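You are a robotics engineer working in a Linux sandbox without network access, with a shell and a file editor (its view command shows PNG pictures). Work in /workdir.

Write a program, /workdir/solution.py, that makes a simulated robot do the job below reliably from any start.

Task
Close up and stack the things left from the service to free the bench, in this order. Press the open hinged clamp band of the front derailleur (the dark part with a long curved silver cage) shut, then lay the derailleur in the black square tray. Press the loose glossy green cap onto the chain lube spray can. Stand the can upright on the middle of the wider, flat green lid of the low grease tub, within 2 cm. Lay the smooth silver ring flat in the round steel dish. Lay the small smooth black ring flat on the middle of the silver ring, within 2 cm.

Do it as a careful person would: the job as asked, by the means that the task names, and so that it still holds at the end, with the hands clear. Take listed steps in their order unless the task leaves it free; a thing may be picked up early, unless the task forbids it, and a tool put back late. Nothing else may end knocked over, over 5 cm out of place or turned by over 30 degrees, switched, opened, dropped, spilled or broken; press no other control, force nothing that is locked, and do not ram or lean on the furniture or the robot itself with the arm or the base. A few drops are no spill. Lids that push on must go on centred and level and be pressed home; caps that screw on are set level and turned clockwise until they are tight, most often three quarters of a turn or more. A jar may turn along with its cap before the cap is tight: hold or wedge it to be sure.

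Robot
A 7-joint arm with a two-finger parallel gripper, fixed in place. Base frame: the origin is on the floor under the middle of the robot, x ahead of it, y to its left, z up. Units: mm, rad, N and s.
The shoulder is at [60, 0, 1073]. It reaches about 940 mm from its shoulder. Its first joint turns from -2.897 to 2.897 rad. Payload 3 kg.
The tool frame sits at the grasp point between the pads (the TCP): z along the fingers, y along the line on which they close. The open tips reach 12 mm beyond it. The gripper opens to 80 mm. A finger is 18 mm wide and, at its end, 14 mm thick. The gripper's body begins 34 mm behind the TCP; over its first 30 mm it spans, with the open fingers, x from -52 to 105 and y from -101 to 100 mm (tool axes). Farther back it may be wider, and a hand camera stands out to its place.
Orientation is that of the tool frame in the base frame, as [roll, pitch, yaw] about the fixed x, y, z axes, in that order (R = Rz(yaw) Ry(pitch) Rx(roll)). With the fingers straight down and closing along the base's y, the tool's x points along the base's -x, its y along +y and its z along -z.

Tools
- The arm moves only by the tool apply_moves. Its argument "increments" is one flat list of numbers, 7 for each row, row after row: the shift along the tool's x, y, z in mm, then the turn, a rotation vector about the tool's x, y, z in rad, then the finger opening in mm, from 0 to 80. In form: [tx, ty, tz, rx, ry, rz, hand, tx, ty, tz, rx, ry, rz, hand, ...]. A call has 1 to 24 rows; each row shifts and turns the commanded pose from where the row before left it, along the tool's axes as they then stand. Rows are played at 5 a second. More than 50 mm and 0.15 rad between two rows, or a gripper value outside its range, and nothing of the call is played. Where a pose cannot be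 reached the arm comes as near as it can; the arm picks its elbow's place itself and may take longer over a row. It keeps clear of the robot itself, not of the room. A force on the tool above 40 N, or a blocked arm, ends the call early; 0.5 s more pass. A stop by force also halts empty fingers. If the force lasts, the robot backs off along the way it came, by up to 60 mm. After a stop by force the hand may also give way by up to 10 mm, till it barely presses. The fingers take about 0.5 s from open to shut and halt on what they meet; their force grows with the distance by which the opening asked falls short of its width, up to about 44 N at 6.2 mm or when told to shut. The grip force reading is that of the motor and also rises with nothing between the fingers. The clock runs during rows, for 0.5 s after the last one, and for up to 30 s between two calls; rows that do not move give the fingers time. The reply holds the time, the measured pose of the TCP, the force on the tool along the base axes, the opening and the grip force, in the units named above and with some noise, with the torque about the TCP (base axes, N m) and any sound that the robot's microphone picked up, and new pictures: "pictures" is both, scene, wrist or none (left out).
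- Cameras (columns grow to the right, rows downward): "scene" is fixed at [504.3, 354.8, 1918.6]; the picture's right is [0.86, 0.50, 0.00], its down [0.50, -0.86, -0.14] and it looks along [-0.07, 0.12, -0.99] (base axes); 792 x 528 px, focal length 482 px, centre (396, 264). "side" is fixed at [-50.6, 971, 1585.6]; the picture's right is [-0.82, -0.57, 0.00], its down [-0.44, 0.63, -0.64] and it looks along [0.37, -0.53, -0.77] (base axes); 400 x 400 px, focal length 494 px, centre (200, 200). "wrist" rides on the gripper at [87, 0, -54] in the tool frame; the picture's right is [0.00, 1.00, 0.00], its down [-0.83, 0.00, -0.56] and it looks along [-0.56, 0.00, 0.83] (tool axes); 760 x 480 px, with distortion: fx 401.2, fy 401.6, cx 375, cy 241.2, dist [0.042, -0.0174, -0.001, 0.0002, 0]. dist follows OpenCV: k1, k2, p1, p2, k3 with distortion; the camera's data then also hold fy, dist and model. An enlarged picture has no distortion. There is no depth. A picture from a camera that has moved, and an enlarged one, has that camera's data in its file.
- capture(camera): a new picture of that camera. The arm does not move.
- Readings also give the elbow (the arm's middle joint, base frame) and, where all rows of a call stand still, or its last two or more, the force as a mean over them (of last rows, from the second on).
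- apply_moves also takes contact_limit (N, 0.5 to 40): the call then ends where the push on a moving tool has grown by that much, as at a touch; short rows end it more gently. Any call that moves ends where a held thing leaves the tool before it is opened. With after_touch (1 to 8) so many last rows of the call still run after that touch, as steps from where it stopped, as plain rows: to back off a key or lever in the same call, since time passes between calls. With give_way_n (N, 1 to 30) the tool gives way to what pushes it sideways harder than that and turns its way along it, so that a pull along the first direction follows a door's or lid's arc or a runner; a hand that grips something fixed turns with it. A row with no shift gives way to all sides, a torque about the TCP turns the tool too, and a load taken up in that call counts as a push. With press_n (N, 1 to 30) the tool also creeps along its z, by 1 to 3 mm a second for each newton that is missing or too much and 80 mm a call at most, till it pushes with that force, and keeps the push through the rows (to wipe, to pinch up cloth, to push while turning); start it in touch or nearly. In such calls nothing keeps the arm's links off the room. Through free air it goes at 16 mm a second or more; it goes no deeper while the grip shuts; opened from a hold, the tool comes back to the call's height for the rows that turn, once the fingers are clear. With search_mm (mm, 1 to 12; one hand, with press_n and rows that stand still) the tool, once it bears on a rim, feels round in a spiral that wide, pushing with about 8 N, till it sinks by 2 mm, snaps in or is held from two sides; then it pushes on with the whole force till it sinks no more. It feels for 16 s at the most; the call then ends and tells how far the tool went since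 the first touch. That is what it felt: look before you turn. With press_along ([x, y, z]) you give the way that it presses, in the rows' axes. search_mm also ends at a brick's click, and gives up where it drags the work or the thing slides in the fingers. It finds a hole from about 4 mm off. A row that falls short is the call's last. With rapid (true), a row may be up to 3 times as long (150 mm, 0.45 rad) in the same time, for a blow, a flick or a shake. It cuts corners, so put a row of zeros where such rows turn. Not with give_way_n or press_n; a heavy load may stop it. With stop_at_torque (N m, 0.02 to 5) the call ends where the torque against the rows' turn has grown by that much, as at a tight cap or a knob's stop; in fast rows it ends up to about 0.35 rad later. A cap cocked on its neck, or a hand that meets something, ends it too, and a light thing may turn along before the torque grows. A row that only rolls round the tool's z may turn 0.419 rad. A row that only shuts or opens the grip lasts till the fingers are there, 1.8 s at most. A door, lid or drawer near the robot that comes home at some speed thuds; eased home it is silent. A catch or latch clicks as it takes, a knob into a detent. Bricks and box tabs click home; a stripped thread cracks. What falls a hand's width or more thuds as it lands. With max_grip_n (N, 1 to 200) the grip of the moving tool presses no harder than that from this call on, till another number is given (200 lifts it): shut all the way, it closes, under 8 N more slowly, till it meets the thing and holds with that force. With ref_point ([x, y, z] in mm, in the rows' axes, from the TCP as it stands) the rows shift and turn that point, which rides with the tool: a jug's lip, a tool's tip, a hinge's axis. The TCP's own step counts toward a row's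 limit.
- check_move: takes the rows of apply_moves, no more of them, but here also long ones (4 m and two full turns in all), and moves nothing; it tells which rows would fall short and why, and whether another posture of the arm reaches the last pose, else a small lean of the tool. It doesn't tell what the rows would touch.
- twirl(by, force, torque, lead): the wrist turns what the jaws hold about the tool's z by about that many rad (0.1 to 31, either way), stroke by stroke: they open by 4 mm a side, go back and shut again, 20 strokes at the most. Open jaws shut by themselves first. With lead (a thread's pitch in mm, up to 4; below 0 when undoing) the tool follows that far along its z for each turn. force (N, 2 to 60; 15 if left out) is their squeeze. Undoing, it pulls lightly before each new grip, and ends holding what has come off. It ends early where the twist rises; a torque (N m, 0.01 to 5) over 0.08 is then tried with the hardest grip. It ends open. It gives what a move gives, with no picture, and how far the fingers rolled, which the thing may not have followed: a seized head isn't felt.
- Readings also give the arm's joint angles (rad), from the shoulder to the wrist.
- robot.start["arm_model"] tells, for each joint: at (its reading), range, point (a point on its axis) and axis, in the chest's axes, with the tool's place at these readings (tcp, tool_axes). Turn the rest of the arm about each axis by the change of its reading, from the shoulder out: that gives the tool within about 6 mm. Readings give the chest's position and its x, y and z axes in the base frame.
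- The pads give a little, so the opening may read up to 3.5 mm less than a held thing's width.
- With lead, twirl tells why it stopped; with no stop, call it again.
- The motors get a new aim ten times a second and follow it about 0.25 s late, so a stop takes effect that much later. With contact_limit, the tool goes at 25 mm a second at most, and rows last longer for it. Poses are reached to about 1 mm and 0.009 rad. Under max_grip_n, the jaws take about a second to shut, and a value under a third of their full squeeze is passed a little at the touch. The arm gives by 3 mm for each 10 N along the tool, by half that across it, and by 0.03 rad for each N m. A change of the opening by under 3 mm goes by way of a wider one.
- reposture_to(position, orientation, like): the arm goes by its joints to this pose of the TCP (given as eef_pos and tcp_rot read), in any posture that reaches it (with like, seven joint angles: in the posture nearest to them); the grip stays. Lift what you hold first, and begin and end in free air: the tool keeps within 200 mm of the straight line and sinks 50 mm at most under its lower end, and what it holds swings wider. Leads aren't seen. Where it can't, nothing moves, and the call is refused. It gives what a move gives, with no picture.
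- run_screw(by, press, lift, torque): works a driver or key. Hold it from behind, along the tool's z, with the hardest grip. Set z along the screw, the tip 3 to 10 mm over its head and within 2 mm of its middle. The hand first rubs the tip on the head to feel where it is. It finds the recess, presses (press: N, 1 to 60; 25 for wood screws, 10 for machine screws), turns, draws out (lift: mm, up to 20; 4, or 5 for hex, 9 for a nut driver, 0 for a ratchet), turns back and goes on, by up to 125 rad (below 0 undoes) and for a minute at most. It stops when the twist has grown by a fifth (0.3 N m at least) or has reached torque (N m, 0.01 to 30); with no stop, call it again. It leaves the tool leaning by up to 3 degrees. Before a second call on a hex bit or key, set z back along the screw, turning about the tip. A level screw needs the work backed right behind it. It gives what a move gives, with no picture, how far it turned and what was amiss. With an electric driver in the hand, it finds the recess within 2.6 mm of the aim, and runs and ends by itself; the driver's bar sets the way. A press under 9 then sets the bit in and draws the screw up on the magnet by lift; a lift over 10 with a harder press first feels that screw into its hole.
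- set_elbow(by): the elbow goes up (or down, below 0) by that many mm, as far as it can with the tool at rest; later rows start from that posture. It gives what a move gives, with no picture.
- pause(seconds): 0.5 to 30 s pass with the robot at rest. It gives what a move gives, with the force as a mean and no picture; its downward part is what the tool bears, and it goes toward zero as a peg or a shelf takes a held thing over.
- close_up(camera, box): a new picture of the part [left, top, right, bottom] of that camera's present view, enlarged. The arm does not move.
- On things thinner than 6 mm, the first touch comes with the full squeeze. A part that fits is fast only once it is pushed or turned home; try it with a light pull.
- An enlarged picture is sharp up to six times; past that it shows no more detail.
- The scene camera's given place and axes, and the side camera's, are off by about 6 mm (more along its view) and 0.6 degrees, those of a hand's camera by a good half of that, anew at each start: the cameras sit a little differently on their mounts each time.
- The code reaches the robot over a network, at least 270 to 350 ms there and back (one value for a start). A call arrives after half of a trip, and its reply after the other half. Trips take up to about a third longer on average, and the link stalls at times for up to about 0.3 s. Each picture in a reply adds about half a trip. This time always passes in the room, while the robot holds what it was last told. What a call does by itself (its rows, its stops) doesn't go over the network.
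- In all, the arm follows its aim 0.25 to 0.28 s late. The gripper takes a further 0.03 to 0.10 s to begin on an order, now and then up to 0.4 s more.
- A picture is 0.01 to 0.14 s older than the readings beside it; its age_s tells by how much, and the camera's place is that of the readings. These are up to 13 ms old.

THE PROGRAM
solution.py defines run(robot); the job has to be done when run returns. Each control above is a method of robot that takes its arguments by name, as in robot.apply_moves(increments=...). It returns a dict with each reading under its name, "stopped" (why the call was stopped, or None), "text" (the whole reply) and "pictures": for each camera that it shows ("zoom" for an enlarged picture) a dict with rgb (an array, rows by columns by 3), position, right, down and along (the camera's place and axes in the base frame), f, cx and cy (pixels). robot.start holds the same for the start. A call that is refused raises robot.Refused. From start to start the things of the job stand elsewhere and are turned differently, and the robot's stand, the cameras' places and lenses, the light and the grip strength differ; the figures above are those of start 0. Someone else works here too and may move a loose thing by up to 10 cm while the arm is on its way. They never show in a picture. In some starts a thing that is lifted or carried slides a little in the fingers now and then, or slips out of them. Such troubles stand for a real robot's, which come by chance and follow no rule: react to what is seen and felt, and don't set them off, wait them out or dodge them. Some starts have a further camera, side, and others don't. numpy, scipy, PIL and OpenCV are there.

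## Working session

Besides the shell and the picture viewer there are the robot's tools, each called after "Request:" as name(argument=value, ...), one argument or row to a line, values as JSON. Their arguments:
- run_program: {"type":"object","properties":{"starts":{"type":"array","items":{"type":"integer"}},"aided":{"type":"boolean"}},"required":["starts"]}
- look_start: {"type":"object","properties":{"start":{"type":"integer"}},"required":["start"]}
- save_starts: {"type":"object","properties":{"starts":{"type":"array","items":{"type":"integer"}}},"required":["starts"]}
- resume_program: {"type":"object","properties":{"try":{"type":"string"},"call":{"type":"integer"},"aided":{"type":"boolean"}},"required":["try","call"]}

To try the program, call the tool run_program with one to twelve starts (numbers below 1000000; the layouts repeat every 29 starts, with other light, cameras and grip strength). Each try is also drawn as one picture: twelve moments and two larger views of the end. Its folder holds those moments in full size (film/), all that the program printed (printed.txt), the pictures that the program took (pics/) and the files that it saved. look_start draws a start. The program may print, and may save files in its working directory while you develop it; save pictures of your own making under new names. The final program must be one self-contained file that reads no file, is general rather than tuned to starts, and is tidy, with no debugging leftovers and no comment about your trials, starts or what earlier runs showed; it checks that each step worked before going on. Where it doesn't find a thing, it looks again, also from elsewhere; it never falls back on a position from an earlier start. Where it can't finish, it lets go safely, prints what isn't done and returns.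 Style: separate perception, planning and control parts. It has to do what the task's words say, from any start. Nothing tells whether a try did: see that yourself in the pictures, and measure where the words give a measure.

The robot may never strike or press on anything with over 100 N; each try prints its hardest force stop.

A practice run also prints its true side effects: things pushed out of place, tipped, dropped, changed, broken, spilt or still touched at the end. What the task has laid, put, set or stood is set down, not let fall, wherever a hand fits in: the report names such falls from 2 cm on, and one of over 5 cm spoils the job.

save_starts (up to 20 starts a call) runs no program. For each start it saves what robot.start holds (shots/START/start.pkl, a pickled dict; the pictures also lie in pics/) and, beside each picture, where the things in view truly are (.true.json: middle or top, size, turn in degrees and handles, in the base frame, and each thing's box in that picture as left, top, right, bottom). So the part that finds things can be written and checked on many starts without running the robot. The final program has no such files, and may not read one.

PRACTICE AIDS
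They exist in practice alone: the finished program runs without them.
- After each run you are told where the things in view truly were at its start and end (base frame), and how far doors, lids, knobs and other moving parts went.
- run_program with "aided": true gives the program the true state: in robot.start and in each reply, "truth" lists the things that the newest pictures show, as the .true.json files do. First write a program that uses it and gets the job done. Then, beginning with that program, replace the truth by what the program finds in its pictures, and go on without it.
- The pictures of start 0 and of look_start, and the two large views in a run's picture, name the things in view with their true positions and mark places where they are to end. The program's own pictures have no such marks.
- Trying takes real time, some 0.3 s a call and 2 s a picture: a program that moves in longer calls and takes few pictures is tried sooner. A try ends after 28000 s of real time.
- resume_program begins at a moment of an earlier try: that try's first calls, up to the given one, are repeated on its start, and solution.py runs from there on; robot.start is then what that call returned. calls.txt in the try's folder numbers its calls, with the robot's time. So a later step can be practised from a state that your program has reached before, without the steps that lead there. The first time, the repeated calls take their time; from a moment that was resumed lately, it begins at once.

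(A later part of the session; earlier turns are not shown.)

```bash
cd /workdir && cat src/p3_control.py
```

```text
# ======================================================================================
# Control: moving the arm, looking with its camera, taking things and setting them down
# ======================================================================================

FREE_PACE, CARRY_PACE, GUARDED_PACE, TOUCH_PACE = 42.0, 25.0, 4.5, 1.5  # mm a row
LIGHT_GRIP, FULL_GRIP = 6.0, 200.0


class Setback(Exception):
    """Something went otherwise than planned; the step may be tried again."""


class Missing(Exception):
    """A thing of the job was not found anywhere."""


class Arm:
    """The robot's moves, each reckoned from the pose that it last reported."""

    def __init__(self, robot, model):
        self.robot, self.model, self.jaws = robot, model, 80.0
        self.read(robot.start)

    def read(self, reply):
        self.reply, self.opening = reply, reply["opening"]
        self.pose = Pose(reply["eef_pos"], Rotation.from_euler("xyz", reply["tcp_rot"]).as_matrix())

    def call(self, control, **arguments):
        try:
            self.read(control(**arguments))
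        except self.robot.Refused as refusal:
            raise Setback(f"the robot refused a move: {refusal}") from refusal

    def play(self, poses, limit=None, **options):
        """Go through the poses. With a force limit, tells whether a touch ended the move."""
        rows = [[*a.local(b.p), *rotvec(a.R.T @ b.R), self.jaws] for a, b in zip([self.pose] + poses, poses)]
        if limit:
            options["contact_limit"] = limit
        for k in range(0, len(rows), 24):
            self.call(self.robot.apply_moves, increments=np.ravel(rows[k:k + 24]).tolist(), **options)
            stopped = self.reply["stopped"]
            if stopped and limit and "force" in stopped:
                return True
            if stopped:
                raise Setback(stopped)
        if self.pose.gap(poses[-1])[0] > 15:
            raise Setback("the arm fell short of its aim")
        return False

    def move(self, goal, pace):
        if np.max(np.array(self.pose.gap(goal)) / [0.5, 0.005]) > 1:
            self.play(self.model.leg(self.pose, goal, pace))

    def feel(self, goal, limit, pace=GUARDED_PACE):
        """Go slowly to the goal or to a touch; tells whether it touched."""
        shift, turn = self.pose.gap(goal)
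        count = max(1, math.ceil(shift / pace), math.ceil(turn / 0.05))
        return self.play(self.model.between(self.pose, goal, np.arange(1, count + 1) / count), limit)

    def creep(self, goal):
        """Go slowly to a goal in free air."""
        if self.feel(goal, 7.0) and self.feel(goal, 7.0):
            raise Setback("the hand met something on its way")

    def settle(self, goal):
        """Creep to the goal, and correct what is left of the error."""
        for _ in range(3):
            self.creep(goal)
            if np.max(np.array(self.pose.gap(goal)) / [1.0, 0.01]) < 1:
                break

    def untwist(self):
        """Long moves let the elbow drift aside till the first joint runs out; bring it back up."""
        if abs(self.reply["joint angles"][2]) > 0.5:
            self.call(self.robot.set_elbow, by=150)
        angles = self.model.solve(self.pose) if abs(self.reply["joint angles"][2]) > 0.3 else None
        if angles is not None:
            with contextlib.suppress(self.robot.Refused):
                self.read(self.robot.reposture_to(position=self.reply["eef_pos"], orientation=self.reply["tcp_rot"],
                                                  like=angles.tolist()))

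    def set_jaws(self, opening, force=FULL_GRIP):
        self.jaws = min(float(opening), 80.0)
        self.play([self.pose] * 3, max_grip_n=force)

    def weight(self):
        self.call(self.robot.pause, seconds=2.0)
        return -self.reply["force"][2]

    def heard(self, sound):
        return any(line.startswith("heard") and sound in line for line in self.reply["text"].splitlines())


class Handler:
    """Finds things with the cameras, and takes and places them under the hand camera's eye."""

    def __init__(self, robot):
        self.robot, self.bench = robot, Bench()
        self.model = ArmModel(robot.start)
        self.planner, self.arm = Planner(self.model, self.bench), Arm(robot, self.model)
        self.camera = self.arm.pose.inverse() @ camera_pose(robot.start["pictures"]["wrist"])
        self.fixed_cameras = [name for name in ("scene", "side") if name in robot.start["pictures"]]
        self.mount, self.hold = None, None
        self.view, self.view_reply, self.found_in = None, None, {}

    # ------------------------------------------------------------------------ moving

    def travel(self, goal):
        """Go up, across and down to the goal; down by feel where something near stands higher."""
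        arm, pace = self.arm, CARRY_PACE if self.hold else FREE_PACE
        if flat_distance(arm.pose.p, goal.p) > 15 or arm.pose.gap(goal)[1] > 0.2:
            height = self.planner.crossing_height(arm.pose, goal, arm.opening, self.hold)
            for pose in (arm.pose, goal):
                arm.move(pose.at_height(max(pose.p[2], height)), pace)
                if self.hold is None:
                    arm.untwist()
        near = self.planner.surroundings(goal.p, 220)[:-1]
        clear = near[:, 2].max() + 25 if len(near) else 0
        if goal.p[2] < min(clear, arm.pose.p[2]):
            arm.move(goal.at_height(min(clear, arm.pose.p[2])), CARRY_PACE)
            arm.creep(goal)
        else:
            arm.move(goal, CARRY_PACE if goal.p[2] < arm.pose.p[2] else pace)
        self.check_hold()

    def rise(self):
        self.travel(self.arm.pose.at_height(max(self.arm.pose.p[2], self.bench.height + TRAVEL_HEIGHT)))

    @staticmethod
    def chosen(plan, what):
        if math.isinf(plan[0]):
            raise Setback(f"the arm has no clear way to {what}")
        return plan[1]

    # ------------------------------------------------------------------------ looking

    def look(self):
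        """The hand camera's picture from here, with the fingers and what they hold left out.

        The camera's place is reckoned from the tool's reading, so that sight and moves agree.
        """
        if self.view_reply is not self.arm.reply:
            picture = self.robot.capture(camera="wrist")["pictures"]["wrist"]
            tool = Pose(self.arm.pose.p, camera_pose(picture).R @ self.camera.R.T)
            view = View(picture, tool @ self.camera, self.mount)
            for hull in finger_hulls(self.arm.opening):
                view.hide(tool.world(hull))
            if self.hold:
                held = tool @ self.hold.pose
                if isinstance(self.hold.shape, Turned):
                    held = held_pose(view, self.hold.shape, held, tool)
                    self.hold.pose = tool.inverse() @ held
                for part in self.hold.shape.parts:
                    view.hide(held.world(part))
            self.view, self.view_reply = view, self.arm.reply
        return self.view

    def aim_camera(self, point, side=None):
        """Bring the point into view; tells whether the arm could."""
        plan = self.planner.view_of(point, self.camera, self.arm.pose, self.hold, side)
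        if not math.isinf(plan[0]):
            self.travel(plan[1])
        return not math.isinf(plan[0])

    def survey(self, shapes):
        """Take leads from the start's pictures, calibrate the hand camera, and confirm each thing with it."""
        views = [View(self.robot.start["pictures"][name]) for name in ("scene", "wrist")]
        for shape in shapes:
            for view in views:
                leads = self.bench.leads(view, shape, self.model.shoulder, REACH)
                if leads and leads[0].match + leads[0].score > 1.25:
                    self.bench.poses[shape] = leads[0].pose
                    break
        self.calibrate_camera()
        for shape in shapes:
            try:
                self.find(shape)
            except (Missing, Setback) as reason:
                print(f"survey: {reason}")
                self.bench.poses.pop(shape, None)

    def calibrate_camera(self):
        for point in self.planner.calibration_points():
            views = []
            for pose in self.planner.calibration_views(point, self.camera):
                try:
                    self.travel(pose)
                except Setback as setback:
                    print(f"calibration: {setback}")
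                views.append(self.look())
            result = calibrate(views, point)
            if result:
                self.mount = result[0]
                self.bench.set_height(result[1])
                return
        raise Setback("the hand camera could not be calibrated")

    def places_to_look(self, shape):
        """Where it was last seen, then where the fixed cameras show it, then everywhere."""
        if shape in self.bench.poses:
            yield self.bench.poses[shape].p
        for _ in range(2):
            for name in self.fixed_cameras:
                view = View(self.robot.capture(camera=name)["pictures"][name])
                for lead in self.bench.leads(view, shape, self.model.shoulder, REACH)[:3]:
                    yield lead.pose.p
            self.aim_camera(max(self.planner.sweep()[:12], key=lambda point: flat_distance(point, self.arm.pose.p)))
        yield from self.planner.sweep()

    def in_view(self, shape):
        """Whether the camera, from where it is, has the whole of the thing's known place near it."""
        if shape not in self.bench.poses:
            return False
        points = (self.arm.pose @ self.camera).local(self.bench.poses[shape].world(shape.hull))
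        slopes = points[:, :2] / np.maximum(points[:, 2:], 1)
        return points[:, 2].max() < 480 and np.all(np.abs(slopes + [0, 0.13]) < [0.8, 0.42])

    def see(self, shape, around):
        """The thing's pose if most of it shows from here, else None."""
        pose = self.bench.recognise(self.look(), shape, around, 170)
        if pose is None or shape_support(self.view, shape, pose)[1] < 0.5:
            return None
        self.found_in[shape] = self.view
        return pose

    def find(self, shape):
        """The thing's pose, from a fresh picture of the hand camera."""
        pose = self.see(shape, self.bench.poses[shape].p) if self.in_view(shape) else None
        places = self.places_to_look(shape)
        while pose is None:
            point = next(places, None)
            if point is None:
                raise Missing(f"the {shape.name} was not found")
            if self.aim_camera(point + UP * shape.height / 2):
                pose = self.see(shape, point)
        return pose

    def approach(self, shape, plan, rise):
        """Hover over the planned tool pose, and give that pose as it is after a last look."""
        for _ in range(5):
            expected, goal = self.bench.poses[shape], self.chosen(plan(), f"the {shape.name}")
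            held = self.hold.pose if self.hold else Pose()
            self.travel(self.planner.lookout(goal, rise, self.hold))
            seen = self.bench.recognise(self.look(), shape, expected.p, 130)
            if seen is not None:
                slide = held @ self.hold.pose.inverse() if self.hold else Pose()
                fitted = seen @ expected.inverse() @ goal @ slide
                if np.max(np.array(fitted.gap(goal)) / [10, 0.12]) < 1:
                    return fitted
            if seen is None or flat_distance(seen.p, expected.p) > 10:
                self.find(shape)
        raise Setback(f"the {shape.name} was not where it had just been seen")

    # ------------------------------------------------------------------------ handling

    def litter_around(self, shape, half=80):
        pose = self.bench.poses[shape]
        view = copy.copy(self.found_in[shape])
        view.usable = view.usable.copy()
        view.hide(pose.world(shape.hull), 6)
        middle, lowest = pose.world(UP * shape.height / 2), pose.world(shape.hull)[:, 2].min()
        return clutter(view, np.append(middle[:2], lowest + 4), half)

    def take(self, shape, place, rise, grips=None):
        """Take the thing with a grip that also suits the way of placing it."""
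        arm = self.arm
        self.find(shape)
        grip = self.planner.grip(shape, grips or GRIPS[shape], place, arm.pose)
        if grip is None:
            raise Setback(f"the arm cannot both take and place the {shape.name}")
        arm.jaws = grip.opening
        goal = self.approach(shape, lambda: self.planner.pick(shape, grip, arm.pose, self.litter_around(shape)), rise)
        arm.settle(goal.raised(grip.tcp.p[2] if shape.height < 20 else 28))
        if arm.feel(goal, 6.0, 3.0):
            if arm.pose.p[2] > goal.p[2] + 3.5:
                raise Setback(f"the fingers met something on their way to the {shape.name}")
            arm.move(arm.pose.raised(1.0), TOUCH_PACE)
        arm.set_jaws(0, LIGHT_GRIP)
        arm.set_jaws(0, FULL_GRIP)
        if abs(arm.opening - grip.width) > 4:
            raise Setback(f"the fingers did not close on the {shape.name}")
        held = arm.pose.inverse() @ self.bench.poses.pop(shape)
        held = held.shifted([0, grip.tcp.inverse().p[1] - held.p[1], 0])
        if isinstance(shape, Turned):
            held.R = rot(swing(grip.tcp.R[2], held.axis)) @ grip.tcp.R.T
        self.hold = Hold(shape, grip, held, arm.pose @ held)
        if grips is None:
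            self.bench.upset.discard(shape)
        arm.move(arm.pose.raised(15), GUARDED_PACE)
        self.check_hold()

    def still_holds(self):
        return self.arm.opening > max(self.hold.grip.width - 8, 1.2)

    def check_hold(self):
        if self.hold and not self.still_holds():
            raise Setback(f"the {self.hold.shape.name} left the fingers")

    def set_down(self, goal, slack=5.0):
        """Lower the held thing till it rests at about the goal; that also levels one that sags."""
        sag = SAG.get(self.hold.shape, 0.0)
        self.arm.settle(goal.raised(7 + slack + sag))
        for _ in range(3):
            touched = self.arm.feel(goal.raised(-12), 9.0 if sag else 4.0, TOUCH_PACE)
            self.check_hold()
            if touched and self.arm.pose.p[2] < goal.p[2] + slack:
                return
        raise Setback(f"the {self.hold.shape.name} did not come to rest where it should")

    def let_go(self, rise):
        """Open the fingers a little, note where the thing is, and draw the hand up."""
        arm, hold = self.arm, self.hold
        self.note(hold.shape, arm.pose @ hold.pose)
        self.hold = None
        arm.set_jaws(hold.grip.opening)
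        arm.move(arm.pose.raised(30), GUARDED_PACE * 2)
        self.travel(arm.pose.raised(rise - 30))

    def note(self, shape, pose):
        """Take the thing to stand upright under this pose until it is seen again."""
        upright = Pose(pose.p, None if isinstance(shape, Turned) else about_z(pose.yaw))
        self.bench.poses[shape] = upright.at_height(self.bench.rest_height(shape, pose.p))

    def put(self, target, place, rise, retreat):
        """Carry the held thing to the target, set it down as place plans it, and let go."""
        goal = self.approach(target, lambda: place(self.hold), rise)
        self.travel(goal.raised(rise))
        self.set_down(goal)
        self.let_go(retreat)

    def stand_up(self, shape):
        """Bring a fallen cap or can back onto its foot: a cap on its head by way of its side."""
        for _ in range(5):
            pose = self.find(shape)
            if shape is CAP and abs(pose.axis[2]) < 0.5:
                self.aim_camera(pose.world(UP * CAP.height / 2), pose.axis)
                pose = self.find(shape)
            if self.bench.stands(shape):
                return
            tilt = math.pi / 2 if pose.tilt > 2.2 else 0.0
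            angle = pose.tilt if shape is CAPPED_CAN else 0.0
            grips = fallen_grips(shape, pose)

            def place(hold):
                return self.planner.righted(hold.swung(angle), tilt, self.arm.pose)

            if angle and self.planner.grip(shape, grips, place, self.arm.pose) is None:
                self.lay_aside(shape)
                continue
            self.take(shape, place, 55, grips)
            if angle:
                self.let_hang(angle)
            self.put_down(self.planner.righted(self.hold, tilt, self.arm.pose))
        raise Setback(f"the {shape.name} does not stay on its foot")

    def put_down(self, plan):
        goal = self.chosen(plan, f"a place for the {self.hold.shape.name}")
        self.travel(goal.raised(30))
        self.set_down(goal, 12.0)
        self.let_go(70)

    def lay_aside(self, shape):
        """Move a lying thing away from what keeps the fingers from its top."""
        lying, litter = self.bench.poses[shape], self.litter_around(shape, 170)

        def place(hold):
            return self.planner.aside(hold, lying, litter, self.arm.pose)

        self.take(shape, place, 55, body_grips(shape, lying))
        self.put_down(place(self.hold))

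    def let_hang(self, angle):
        """Lift a lying thing by its top in a light grip, so that it turns upright between the pads."""
        arm, shape = self.arm, self.hold.shape
        arm.set_jaws(0, LIGHT_GRIP)
        try:
            arm.move(arm.pose.at_height(self.bench.height + shape.height + 10), 2 * GUARDED_PACE)
            arm.weight()
        finally:
            arm.set_jaws(0, FULL_GRIP)
        self.hold = self.hold.swung(angle)
        self.hold.origin = self.bench.homes[shape]
        self.check_hold()

    def recover(self):
        """After a setback: put back what is still held, open the fingers and rise."""
        for attempt in range(3):
            try:
                self.empty_hand(attempt == 0)
                self.rise()
                return
            except Setback as setback:
                print(f"freeing the hand: {setback}")

    def empty_hand(self, go_back):
        """Set a held thing down where it was taken, or else where it is; note one that is gone."""
        arm, hold = self.arm, self.hold
        arm.weight()
        if hold:
            self.bench.upset.add(hold.shape)
        if hold is None:
            if arm.jaws == 0 and arm.opening > 2:
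                arm.set_jaws(arm.opening + 10)
        elif not self.still_holds():
            self.note(hold.shape, arm.pose @ hold.pose)
            self.hold = None
        else:
            if go_back:
                self.travel(self.chosen(self.planner.back(hold, arm.pose), "where the thing was taken").raised(45))
            arm.feel(arm.pose.raised(self.bench.height - 10 - (arm.pose @ hold.pose).p[2]), 5.0, 3.0)
            self.let_go(60)
```

```bash
cd /workdir && cat src/p2_planning.py && cat src/p0_geometry.py
```

```text
# ======================================================================================
# Planning: what the arm reaches, what the hand clears, and how things are held and placed
# ======================================================================================

FINGER_TIP, FINGER_WIDTH, PAD_MIDDLE, PALM, END_GRIP = 12.0, 18.0, 4.5, 34.0, 12.0
CLUTTER_HEIGHT, TRAVEL_HEIGHT, REACH = 45.0, 265.0, 950.0


def tool_axes(bearing, lean=0.0):
    """Fingers down, the camera's side towards the bearing; lean tips the fingers that way."""
    return about_z(bearing) @ rot([0.0, -lean, 0.0]) @ np.diag([1.0, -1.0, -1.0])


class ArmModel:
    """The arm's joints: which tool poses it reaches with its elbow up, and the ways between them."""

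    def __init__(self, start):
        model, chest = start["arm_model"], np.array(start["chest position"])
        self.angles, self.limits = np.array(model["at"]), np.array(model["range"])
        self.points, self.axes = np.array(model["point"]) + chest, [unit(a) for a in model["axis"]]
        self.tool = Pose(np.array(model["tcp"]) + chest, np.array(model["tool_axes"]).T)
        self.shoulder, self.middle_roll = self.points[0], self.limits[6].mean()

    def forward(self, angles):
        """The tool's pose, and a point on and the direction of each joint's axis."""
        moved, points, axes = Pose(), [], []
        for point, axis, change in zip(self.points, self.axes, angles - self.angles):
            points.append(moved.world(point))
            axes.append(moved.R @ axis)
            turn = rot(axis * change)
            moved = moved @ Pose(point - turn @ point, turn)
        return moved @ self.tool, np.array(points), np.array(axes)

    def solve(self, pose):
        """Joint angles for a tool pose with the upper arm unturned, or None."""
        _, azimuth, _, _, _, roll = self.split(pose)
        angles = np.array([azimuth, 0.5, 0.0, 1.7, 0.0, 0.8, roll])
        low, high = self.limits[:, 0] + 0.08, self.limits[:, 1] - 0.08
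        low[3], low[5] = 0.6, 0.12
        for _ in range(25):
            tool, points, axes = self.forward(angles)
            error = np.append((pose.p - tool.p) / 300, cv2.Rodrigues(pose.R @ tool.R.T)[0])
            if np.linalg.norm(error) < 2e-3:
                return angles
            jacobian = np.vstack([np.cross(axes, tool.p - points).T / 300, axes.T]) * [1, 1, 0, 1, 1, 1, 1]
            step = jacobian.T @ np.linalg.solve(jacobian @ jacobian.T + 1e-3 * np.eye(6), error)
            angles = np.clip(angles + step * min(1.0, 0.5 / np.abs(step).max()), low, high)
        return None

    def strain(self, pose):
        """A cost that grows as the pose takes the joints near their ends; infinite beyond them."""
        q = self.solve(pose)
        if q is None:
            return math.inf
        excess = [1.5 * (abs(q[6] - self.middle_roll) - 1.9), 5 * (1.1 - q[3]), 3 * (0.5 - q[5]), abs(q[4]) - 0.8]
        return float(np.sum(np.maximum(excess, 0) ** 2))

    def split(self, pose):
        """A tool pose as radius, azimuth, height, two angles of lean and the wrist's roll."""
        x, y, _ = pose.p - self.shoulder
        azimuth = math.atan2(y, x)
        R = about_z(-azimuth) @ pose.R
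        lean = swing(-UP, R[:, 2])
        roll = wrap(math.pi - Pose(R=rot(-lean) @ R).yaw - self.middle_roll) + self.middle_roll
        return np.array([math.hypot(x, y), azimuth, pose.p[2], *lean[:2], roll])

    def join(self, parts):
        radius, azimuth, z, lean_x, lean_y, roll = parts
        R = about_z(azimuth) @ rot([lean_x, lean_y, 0.0]) @ tool_axes(math.pi - roll)
        return Pose(self.shoulder + radius * heading(azimuth), R).at_height(z)

    def between(self, start, end, shares):
        a, b = self.split(start), self.split(end)
        return [self.join(a + (b - a) * share) for share in shares]

    def leg(self, start, end, pace):
        """Poses from start to end, at most pace apart, that ease in and out."""
        marks = self.between(start, end, np.linspace(0, 1, 7))
        shift, turn = 6 * np.max([a.gap(b) for a, b in zip(marks, marks[1:])], axis=0)
        count = max(1, math.ceil(math.pi / 2 * max(shift / pace, turn / 0.14)))
        return self.between(start, end, (1 - np.cos(np.arange(1, count + 1) * math.pi / count)) / 2)

    def leaned_out(self, pose, angle):
        """The pose with the fingers tipped away from the shoulder, which adds to the reach."""
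        return pose.turned(angle * heading(self.split(pose)[1] - math.pi / 2), pose.p)


# A way to hold a thing: the TCP in the thing's frame, the width between the pads, and their opening before and after.
Grip = namedtuple("Grip", "cost tcp width opening")


class Hold:
    """A thing in the hand: its shape, the grip, its pose in the tool's frame, and where it was taken."""

    def __init__(self, shape, grip, pose=None, origin=None):
        self.shape, self.grip, self.origin = shape, grip, origin
        self.pose = pose or grip.tcp.inverse()

    def tool_for(self, thing):
        return thing @ self.pose.inverse()

    def swung(self, angle):
        """The hold after a fallen thing has turned towards upright by the angle between the pads."""
        return Hold(self.shape, self.grip, self.pose.turned(-angle * self.pose.R[:, 1], UP * PAD_MIDDLE), self.origin)


def hand_boxes(opening):
    """The hand as boxes (low corner, high corner) in the tool's frame, the two finger tips first."""
    half = opening / 2
    slices = [(14.5, -7, 11), (19, -15, -7), (24, -25, -15), (29, -36, -25)]
    fingers = [np.sort([(-10, side * half, low), (10, side * (half + thick), high)], axis=0)
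               for thick, low, high in slices for side in (-1, 1)]
    body = [((-33, -102, -105), (33, 102, -PALM)), ((-54, -40, -105), (0, 40, -PALM - 4)),
            ((0, -50, -95), (106, 50, -PALM)), ((-55, -55, -215), (55, 55, -105)), ((-95, -95, -330), (95, 95, -165))]
    return np.array(fingers + body, float)


def box_distances(boxes, points):
    """The distance from each box to each point."""
    beyond = np.maximum(np.maximum(boxes[:, :1] - points, points - boxes[:, 1:]), 0)
    return np.linalg.norm(beyond, axis=2)


def across(shape, cost, tcp):
    return Grip(cost, tcp, 2 * shape.radius, min(80.0, 2 * shape.radius + 15))


def round_grips(shape, leans):
    """Ways to hold an upright round thing from above."""
    grips = []
    for lean in leans:
        depth = min(23.0, (PALM - 4 - 32 * math.sin(lean)) / math.cos(lean))
        lowest = FINGER_TIP * math.cos(lean) + 9 * math.sin(lean) + 1.5
        grips.append(across(shape, 4 * lean, Pose([0, 0, max(shape.height - depth, lowest)], tool_axes(0, lean))))
    return grips


def ring_grips(shape):
    """A ring is held across; where there is no room for that, by its wall, with one finger inside."""
    inside = math.sqrt(RING_BORE ** 2 - FINGER_WIDTH ** 2 / 4)
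    width = shape.radius - inside
    walls = [Grip(4.0, Pose([0, side * (inside + width / 2), FINGER_TIP + 1.5], tool_axes(0)), width, width + 9)
             for side in (-1, 1)]
    return round_grips(shape, [0, 0.15]) + walls


def fallen_grips(shape, pose):
    """Ways to hold a fallen round thing across its top end, or its foot if it stands on its head."""
    point = UP * (END_GRIP if pose.tilt > 2.2 else shape.height - END_GRIP)
    axes = [(abs(lean), pose.R.T @ tool_axes(pose.bearing + side, lean))
            for side, leans in [(0, (0, -0.22, -0.44, 0.3)), (math.pi, (0, 0.3, 0.6, 0.9))] for lean in leans]
    return [across(shape, cost, Pose(point - PAD_MIDDLE * R[:, 2], R)) for cost, R in axes]


def body_grips(shape, pose):
    """Ways to hold a lying round thing across its body, so that it stays level."""
    axes = [pose.R.T @ tool_axes(pose.bearing + side) for side in (0, math.pi)]
    return [across(shape, abs(share - 0.45), Pose(UP * share * shape.height - PAD_MIDDLE * R[:, 2], R))
            for share in (0.45, 0.3, 0.6) for R in axes]


CLAMP_SIDES = [tool_axes(math.pi / 2), tool_axes(-math.pi / 2)]
LEANS = [0, 0.15, 0.3, 0.42, 0.54, 0.66]
GRIPS = {DERAILLEUR: [Grip(0.0, Pose([HINGE[0], -14, 24], R), BAND_WIDTH, BAND_WIDTH + 10) for R in CLAMP_SIDES],
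         CAP: round_grips(CAP, LEANS), CAPPED_CAN: round_grips(CAPPED_CAN, LEANS),
         SILVER_RING: ring_grips(SILVER_RING), BLACK_RING: ring_grips(BLACK_RING)}
SAG = {DERAILLEUR: 20.0}  # Its body may swing down about the band's hinge while it is carried.


def band_stroke():
    """TCP points (derailleur's frame) at which the shut fingers swing the band nearly shut.

    The fingers' near edge first pushes the lug over the top; their far edge then bears on the bow.
    """
    lug = [Pose(HINGE, rot([a, 0, 0])).world([0, 39, 4]) + [0, -9, 12.5] for a in np.radians(np.arange(100, 39, -5))]
    bow = [Pose(HINGE, rot([-a, 0, 0])).world([0, 11, 28.5]) + [0, 9, 12.5] for a in np.radians(np.arange(5, 36, 5))]
    return [lug[0] - [0, 7.5, 0.7]] + lug + bow


BAND_PRESSED = BAND_CENTRE + UP * (BAND_RADIUS + 12.8)


class Planner:
    """Chooses tool poses and routes from what is known of the bench."""

    def __init__(self, model, bench):
        self.model, self.bench = model, bench

    def surroundings(self, near, reach, without=()):
        skins = [pose.world(shape.skin) for shape, pose in self.bench.poses.items()
                 if shape not in without and flat_distance(pose.p, near) < reach + shape.radius]
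        return np.vstack(skins + [np.full((1, 3), 1e5)])

    def crowding(self, tool, opening, without, litter=None):
        """A cost for how near the hand comes to the bench and other things, at a pose and on the way down."""
        boxes, points = hand_boxes(opening), self.surroundings(tool.p, 350, without)
        gap = min(box_distances(boxes, tool.raised(rise).local(points)).min() for rise in (0, 40, 90, 150))
        lowest = tool.p[2] + (boxes[-5:] * tool.R[2]).min(1).sum(1).min()
        gap = min(gap, 2 * (lowest - self.bench.height - 7))
        cost = math.inf if gap < 1 else 6 * max(0.0, 1 - gap / 35) ** 3 + 2 * max(0.0, 4 - gap)
        if litter is not None and len(litter):
            gaps = box_distances(boxes[:2], tool.local(level(litter[:, :2], tool.p[2]))).min(0)
            cost += min(3.0, 0.2 * np.maximum(0, 1 - gaps / 10).sum())
        return cost

    def best(self, options, start, opening, without, litter=None):
        """The cheapest of the options (cost, tool pose, ...), with its whole cost first."""
        roll = self.model.split(start)[5]
        ranked = sorted([(option[0] + 0.15 * abs(self.model.split(option[1])[5] - roll), k)
                         for k, option in enumerate(options)])
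        best = (math.inf,)
        for cost, k in ranked:
            tool = options[k][1]
            for extra in (lambda: self.model.strain(tool), lambda: self.crowding(tool, opening, without, litter),
                          lambda: self.model.strain(tool.at_height(max(tool.p[2], self.bench.height + TRAVEL_HEIGHT)))):
                if cost < best[0]:
                    cost += extra()
            if cost < best[0]:
                best = (cost, *options[k][1:])
        return best

    def leaning(self, tools, costs=None):
        """Options for tool poses that may be tipped a little where the arm is short of reach."""
        return [(cost + 25 * angle, self.model.leaned_out(tool, angle))
                for tool, cost in zip(tools, costs or [0.0] * len(tools)) for angle in (0.0, 0.08, 0.16)]

    def pick(self, shape, grip, start, litter=None):
        """The cost and the tool pose for taking the thing with this grip."""
        pose = self.bench.poses[shape]
        if isinstance(shape, Turned) and abs(pose.axis[2]) > 0.8:
            options = [(0.0, pose @ Pose(R=about_z(bearing)) @ grip.tcp) for bearing in BEARINGS]
        else:
            options = self.leaning([pose @ grip.tcp])
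        return self.best(options, start, grip.opening, [shape], litter)

    def centred(self, hold, target, rise, start):
        """The cost and the tool pose for setting a round thing on the target's middle."""
        pose = self.bench.poses[target]
        options = [(0.0, hold.tool_for(Pose(pose.p + UP * rise, about_z(bearing)))) for bearing in BEARINGS]
        return self.best(options, start, hold.grip.opening, [hold.shape, target])

    def in_tray(self, hold, wheels, start):
        """The cost and the tool pose for laying the derailleur on a free part of the tray's floor."""
        tray = self.bench.poses[TRAY]
        fingers = hold.pose.local(lattice([-10, 10], [-32, -14, 14, 32], [0]))
        low = np.vstack([DERAILLEUR.skin[DERAILLEUR.skin[:, 2] < 1], fingers, lattice([0, 12], [-36, -18, 0, 18], [0])])
        high = DERAILLEUR.skin[DERAILLEUR.skin[:, 2] > 30]
        body = hold.pose.local(np.vstack([lattice([-33, 33], [-102, 102], [0]), lattice([106], [-50, 50], [0])]))
        places = lattice(np.arange(-45, 46, 5), np.arange(-60, 61, 5), [0])
        nearest = cKDTree(np.vstack([wheels[:, :2], [[1e4, 1e4]]]))
        tools, costs = [], []
        for turn in np.radians(np.arange(0, 360, 10)):
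            foot, cage, hand = (places[:, None, :2] + (part @ about_z(turn).T)[:, :2] for part in (low, high, body))
            cost = (np.maximum(np.abs(foot) - TRAY_INSIDE + 10, 0).max((1, 2)) * 1.0
                    + np.maximum(9 - nearest.query(foot)[0], 0).sum(1) * 0.3
                    + np.maximum(np.abs(cage) - TRAY_INSIDE - 4, 0).max((1, 2)) * 0.06
                    + np.maximum(np.abs(hand) - TRAY_INSIDE - 35, 0).max((1, 2)) * 0.02
                    + np.linalg.norm(places, axis=1) * 0.01)
            grips = tray.world(places + about_z(turn) @ hold.pose.inverse().p)
            ranges = np.linalg.norm((grips - self.model.shoulder)[:, :2], axis=1)
            for k in {cost.argmin(), (cost + np.maximum(ranges - 765, 0) * 0.1).argmin()}:
                tools.append(hold.tool_for(tray @ Pose(places[k] + UP * TRAY_FLOOR, about_z(turn))))
                costs.append(cost[k])
        return self.best(self.leaning(tools, costs), start, hold.grip.opening, [DERAILLEUR, TRAY])

    def righted(self, hold, tilt, start):
        """The cost and the tool pose for setting a thing down at home, so near the tilt that it drops to it."""
        shape, options = hold.shape, []
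        middle = self.bench.homes[shape].world(UP * shape.height / 2)
        for short in (0.0, 0.2, 0.35, 0.5) if shape is CAP else (0.0,):
            for bearing in BEARINGS:
                thing = Pose(middle, tipped(bearing, tilt + short)) @ Pose(-UP * shape.height / 2)
                thing = thing.raised(self.bench.height - thing.world(shape.hull)[:, 2].min())
                options.append((15 * short ** 2, hold.tool_for(thing)))
        return self.best(options, start, hold.grip.opening, [shape])

    def aside(self, hold, lying, litter, start):
        """The cost and the tool pose for laying a thing down near where it lay, with more room round it."""
        shape, options = hold.shape, []
        others = cKDTree(np.vstack([self.surroundings(lying.p, 300, [shape]), litter])[:, :2])
        for shift in np.vstack([circle(25, 0, 12), circle(50, 0, 12)]):
            thing = lying.shifted(shift)
            gaps = others.query(thing.world(lattice([0], [0], np.linspace(15, shape.height - END_GRIP, 9)))[:, :2])[0]
            cost = np.maximum(shape.radius + 8 - gaps, 0).sum() + np.maximum(shape.radius + 35 - gaps[-1], 0)
            options.append((0.3 * cost + 0.02 * np.linalg.norm(shift), hold.tool_for(thing)))
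        return self.best(options, start, hold.grip.opening, [shape])

    def back(self, hold, start):
        """The cost and the tool pose for setting a held thing down where it was taken."""
        turns = BEARINGS if isinstance(hold.shape, Turned) else [0.0]
        options = [(0.0, hold.tool_for(hold.origin @ Pose(R=about_z(turn)))) for turn in turns]
        return self.best(options, start, hold.grip.opening, [hold.shape])

    def lookout(self, goal, rise, hold):
        """The pose for a last look from above the goal; a leaning hand looks past its load."""
        sideways = goal.axis * [1, 1, 0] if hold else np.zeros(3)
        return goal.raised(rise).shifted(-130 * sideways * (np.linalg.norm(sideways) > 0.1))

    def grip(self, shape, grips, place, start):
        """The grip that serves best both for taking the thing and for the given way of placing it."""
        best, best_cost = None, math.inf
        for grip in sorted(grips, key=lambda option: option.cost):
            cost = grip.cost
            if cost < best_cost:
                cost += self.pick(shape, grip, start)[0]
            if cost < best_cost:
                cost += place(Hold(shape, grip))[0]
            if cost < best_cost:
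                best, best_cost = grip, cost
        return best

    def band_press(self, start):
        """The cost and the tool pose at which the stroke on the band begins."""
        pose = self.bench.poses[DERAILLEUR]
        return self.best(self.leaning([pose @ Pose(band_stroke()[0], R) for R in CLAMP_SIDES]), start, 0, [DERAILLEUR])

    def viewpoint(self, point, camera, sight, axes, higher=0):
        """The tool pose at travel height from which the point lies along sight (camera's frame)."""
        line = axes @ camera.R @ unit(sight)
        pose = Pose(point - axes @ camera.p, axes)
        height = max(self.bench.height + TRAVEL_HEIGHT, point[2] + 170) + higher
        return pose.shifted(line * (height - pose.p[2]) / line[2])

    def view_of(self, point, camera, start, held, side=None):
        """The cost and a tool pose from which the hand camera sees the point, from a side if one is given.

        Held things stay level.
        """
        if held:
            axes = [(0.0, about_z(bearing) @ start.R) for bearing in BEARINGS]
        else:
            axes = [(2 * abs(lean), tool_axes(bearing, lean)) for bearing in BEARINGS for lean in (0, 0.3, -0.25)]
        if side is not None:
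            axes = [(cost + 3 * (1 - R[:, 0] @ side), R) for cost, R in axes]
        sight = [0, -0.35 if held else -0.1, 1]
        options = [(cost, self.viewpoint(point, camera, sight, R)) for cost, R in axes]
        return self.best(options, start, 80, self.bench.poses)

    def calibration_points(self):
        """Points of the bench for the calibration, first those that the hand can go all round."""
        points = [pose.p for pose in self.bench.poses.values()]
        points.sort(key=lambda point: abs(flat_distance(point, self.model.shoulder) - 570))
        return points[:3] + self.sweep()[:2]

    def calibration_views(self, point, camera):
        """Tool poses that show a point of the bench under well different rolls, leans and ranges."""
        back = self.model.split(Pose(point, tool_axes(0)))[1] + math.pi
        poses = []
        for roll, lean, aside, higher in ((-2.6, 0.5, 0.0, 0), (-1.4, 0.0, 0.4, 0), (1.3, 0.25, -0.4, 0),
                                          (0.0, 0.0, -0.3, 130), (0.0, 0.0, 0.1, 0)):
            trials = [self.viewpoint(point, camera, [aside, -0.1, 1], tool_axes(back - roll * share, lean), higher)
                      for share in (1.0, 0.8, 0.6, 0.4)]
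            poses += [pose for pose in trials if self.model.strain(pose) < 1][:1]
        return poses

    def sweep(self):
        """Points that together cover the bench within reach, nearest to the known things first."""
        points = [self.model.shoulder * [1, 1, 0] + radius * heading(azimuth) + UP * self.bench.height
                  for radius in (480, 760) for azimuth in np.arange(-1.5, 1.9, 240 / radius)]
        known = [pose.p for pose in self.bench.poses.values()] or [points[0]]
        return sorted(points, key=lambda point: min(flat_distance(point, other) for other in known))

    def crossing_height(self, start, goal, opening, hold):
        """The least height at which the hand goes across: high when empty, low but clear with a load."""
        height = self.bench.height + TRAVEL_HEIGHT
        if hold is None:
            return height
        way = self.model.between(start, goal, np.linspace(0, 1, 4 + int(flat_distance(start.p, goal.p) / 25)))
        load = hold.pose.world(np.vstack([hold.shape.hull, hold.shape.hull - UP * SAG.get(hold.shape, 5.0)]))
        boxes = np.vstack([hand_boxes(opening), [[load.min(0), load.max(0)]]])
        sunk = max(pose.p[2] - pose.world(load)[:, 2].min() for pose in way)
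        height = max(min(height, goal.p[2]), self.bench.height + CLUTTER_HEIGHT + sunk)
        points = self.surroundings(start.p, 2000, [hold.shape])
        while min(box_distances(boxes, pose.at_height(height).local(points)).min() for pose in way) < 9:
            height += 10
        return height
"""Clear a bicycle repair bench: derailleur, spray can with its cap, and two rings.

The file has five parts: geometry, perception, planning, control and the job itself.
Lengths are in mm, angles in rad and forces in N; poses are in the robot's base frame.
"""
import contextlib
import copy
import math
from collections import namedtuple

import cv2
import numpy as np
from scipy import fft, ndimage
from scipy.optimize import least_squares
from scipy.spatial import cKDTree
from scipy.spatial.transform import Rotation

# ======================================================================================
# Geometry
# ======================================================================================

UP = np.array([0.0, 0.0, 1.0])
BEARINGS = np.radians(np.arange(0, 360, 15))


def unit(v):
    v = np.asarray(v, float)
    return v / np.linalg.norm(v)


def rot(vector):
    return cv2.Rodrigues(np.asarray(vector, float))[0]


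def rotvec(matrix):
    return Rotation.from_matrix(matrix).as_rotvec()


def about_z(angle):
    return rot([0.0, 0.0, angle])


def tipped(bearing, tilt):
    """Axes whose z is tilted from the vertical towards the bearing; y stays level."""
    return about_z(bearing) @ rot([0.0, tilt, 0.0])


def heading(angle):
    return np.array([math.cos(angle), math.sin(angle), 0.0])


def wrap(angle):
    return (angle + math.pi) % (2 * math.pi) - math.pi


def swing(a, b):
    """The smallest rotation that takes the unit vector a to b, as a rotation vector."""
    axis = np.cross(a, b)
    sine = np.linalg.norm(axis)
    if sine < 1e-9:
        return np.zeros(3) if np.dot(a, b) > 0 else math.pi * unit(np.cross(a, [0.6, 0.8, 0.0]))
    return axis / sine * math.atan2(sine, np.dot(a, b))


def circle(radius, z, count):
    a = np.arange(count) * 2 * math.pi / count
    return np.column_stack([radius * np.cos(a), radius * np.sin(a), np.full(count, float(z))])


def lattice(*axes):
    return np.stack(np.meshgrid(*axes, indexing="ij"), -1).reshape(-1, len(axes)).astype(float)


def flat_distance(a, b):
    return math.hypot(a[0] - b[0], a[1] - b[1])


class Pose:
    """A rigid placement: position p and rotation matrix R."""

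    def __init__(self, p=(0.0, 0.0, 0.0), R=None):
        self.p = np.array(p, float)
        self.R = np.eye(3) if R is None else np.array(R, float)

    def __matmul__(self, other):
        return Pose(self.p + self.R @ other.p, self.R @ other.R)

    def inverse(self):
        return Pose(-self.R.T @ self.p, self.R.T)

    def world(self, points):
        return np.asarray(points, float) @ self.R.T + self.p

    def local(self, points):
        return (np.asarray(points, float) - self.p) @ self.R

    def shifted(self, by):
        return Pose(self.p + by, self.R)

    def raised(self, by):
        return self.shifted(UP * by)

    def at_height(self, z):
        return self.raised(z - self.p[2])

    def turned(self, vector, centre):
        turn = rot(vector)
        return Pose(centre + turn @ (self.p - centre), turn @ self.R)

    def gap(self, other):
        """Distance and angle to another pose."""
        return np.linalg.norm(self.p - other.p), np.linalg.norm(rotvec(self.R.T @ other.R))

    @property
    def axis(self):
        return self.R[:, 2]

    @property
    def tilt(self):
        return math.acos(np.clip(self.R[2, 2], -1, 1))

    @property
    def bearing(self):
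        """The direction towards which the z axis leans."""
        return math.atan2(self.R[1, 2], self.R[0, 2])

    @property
    def yaw(self):
        return math.atan2(self.R[1, 0], self.R[0, 0])
```

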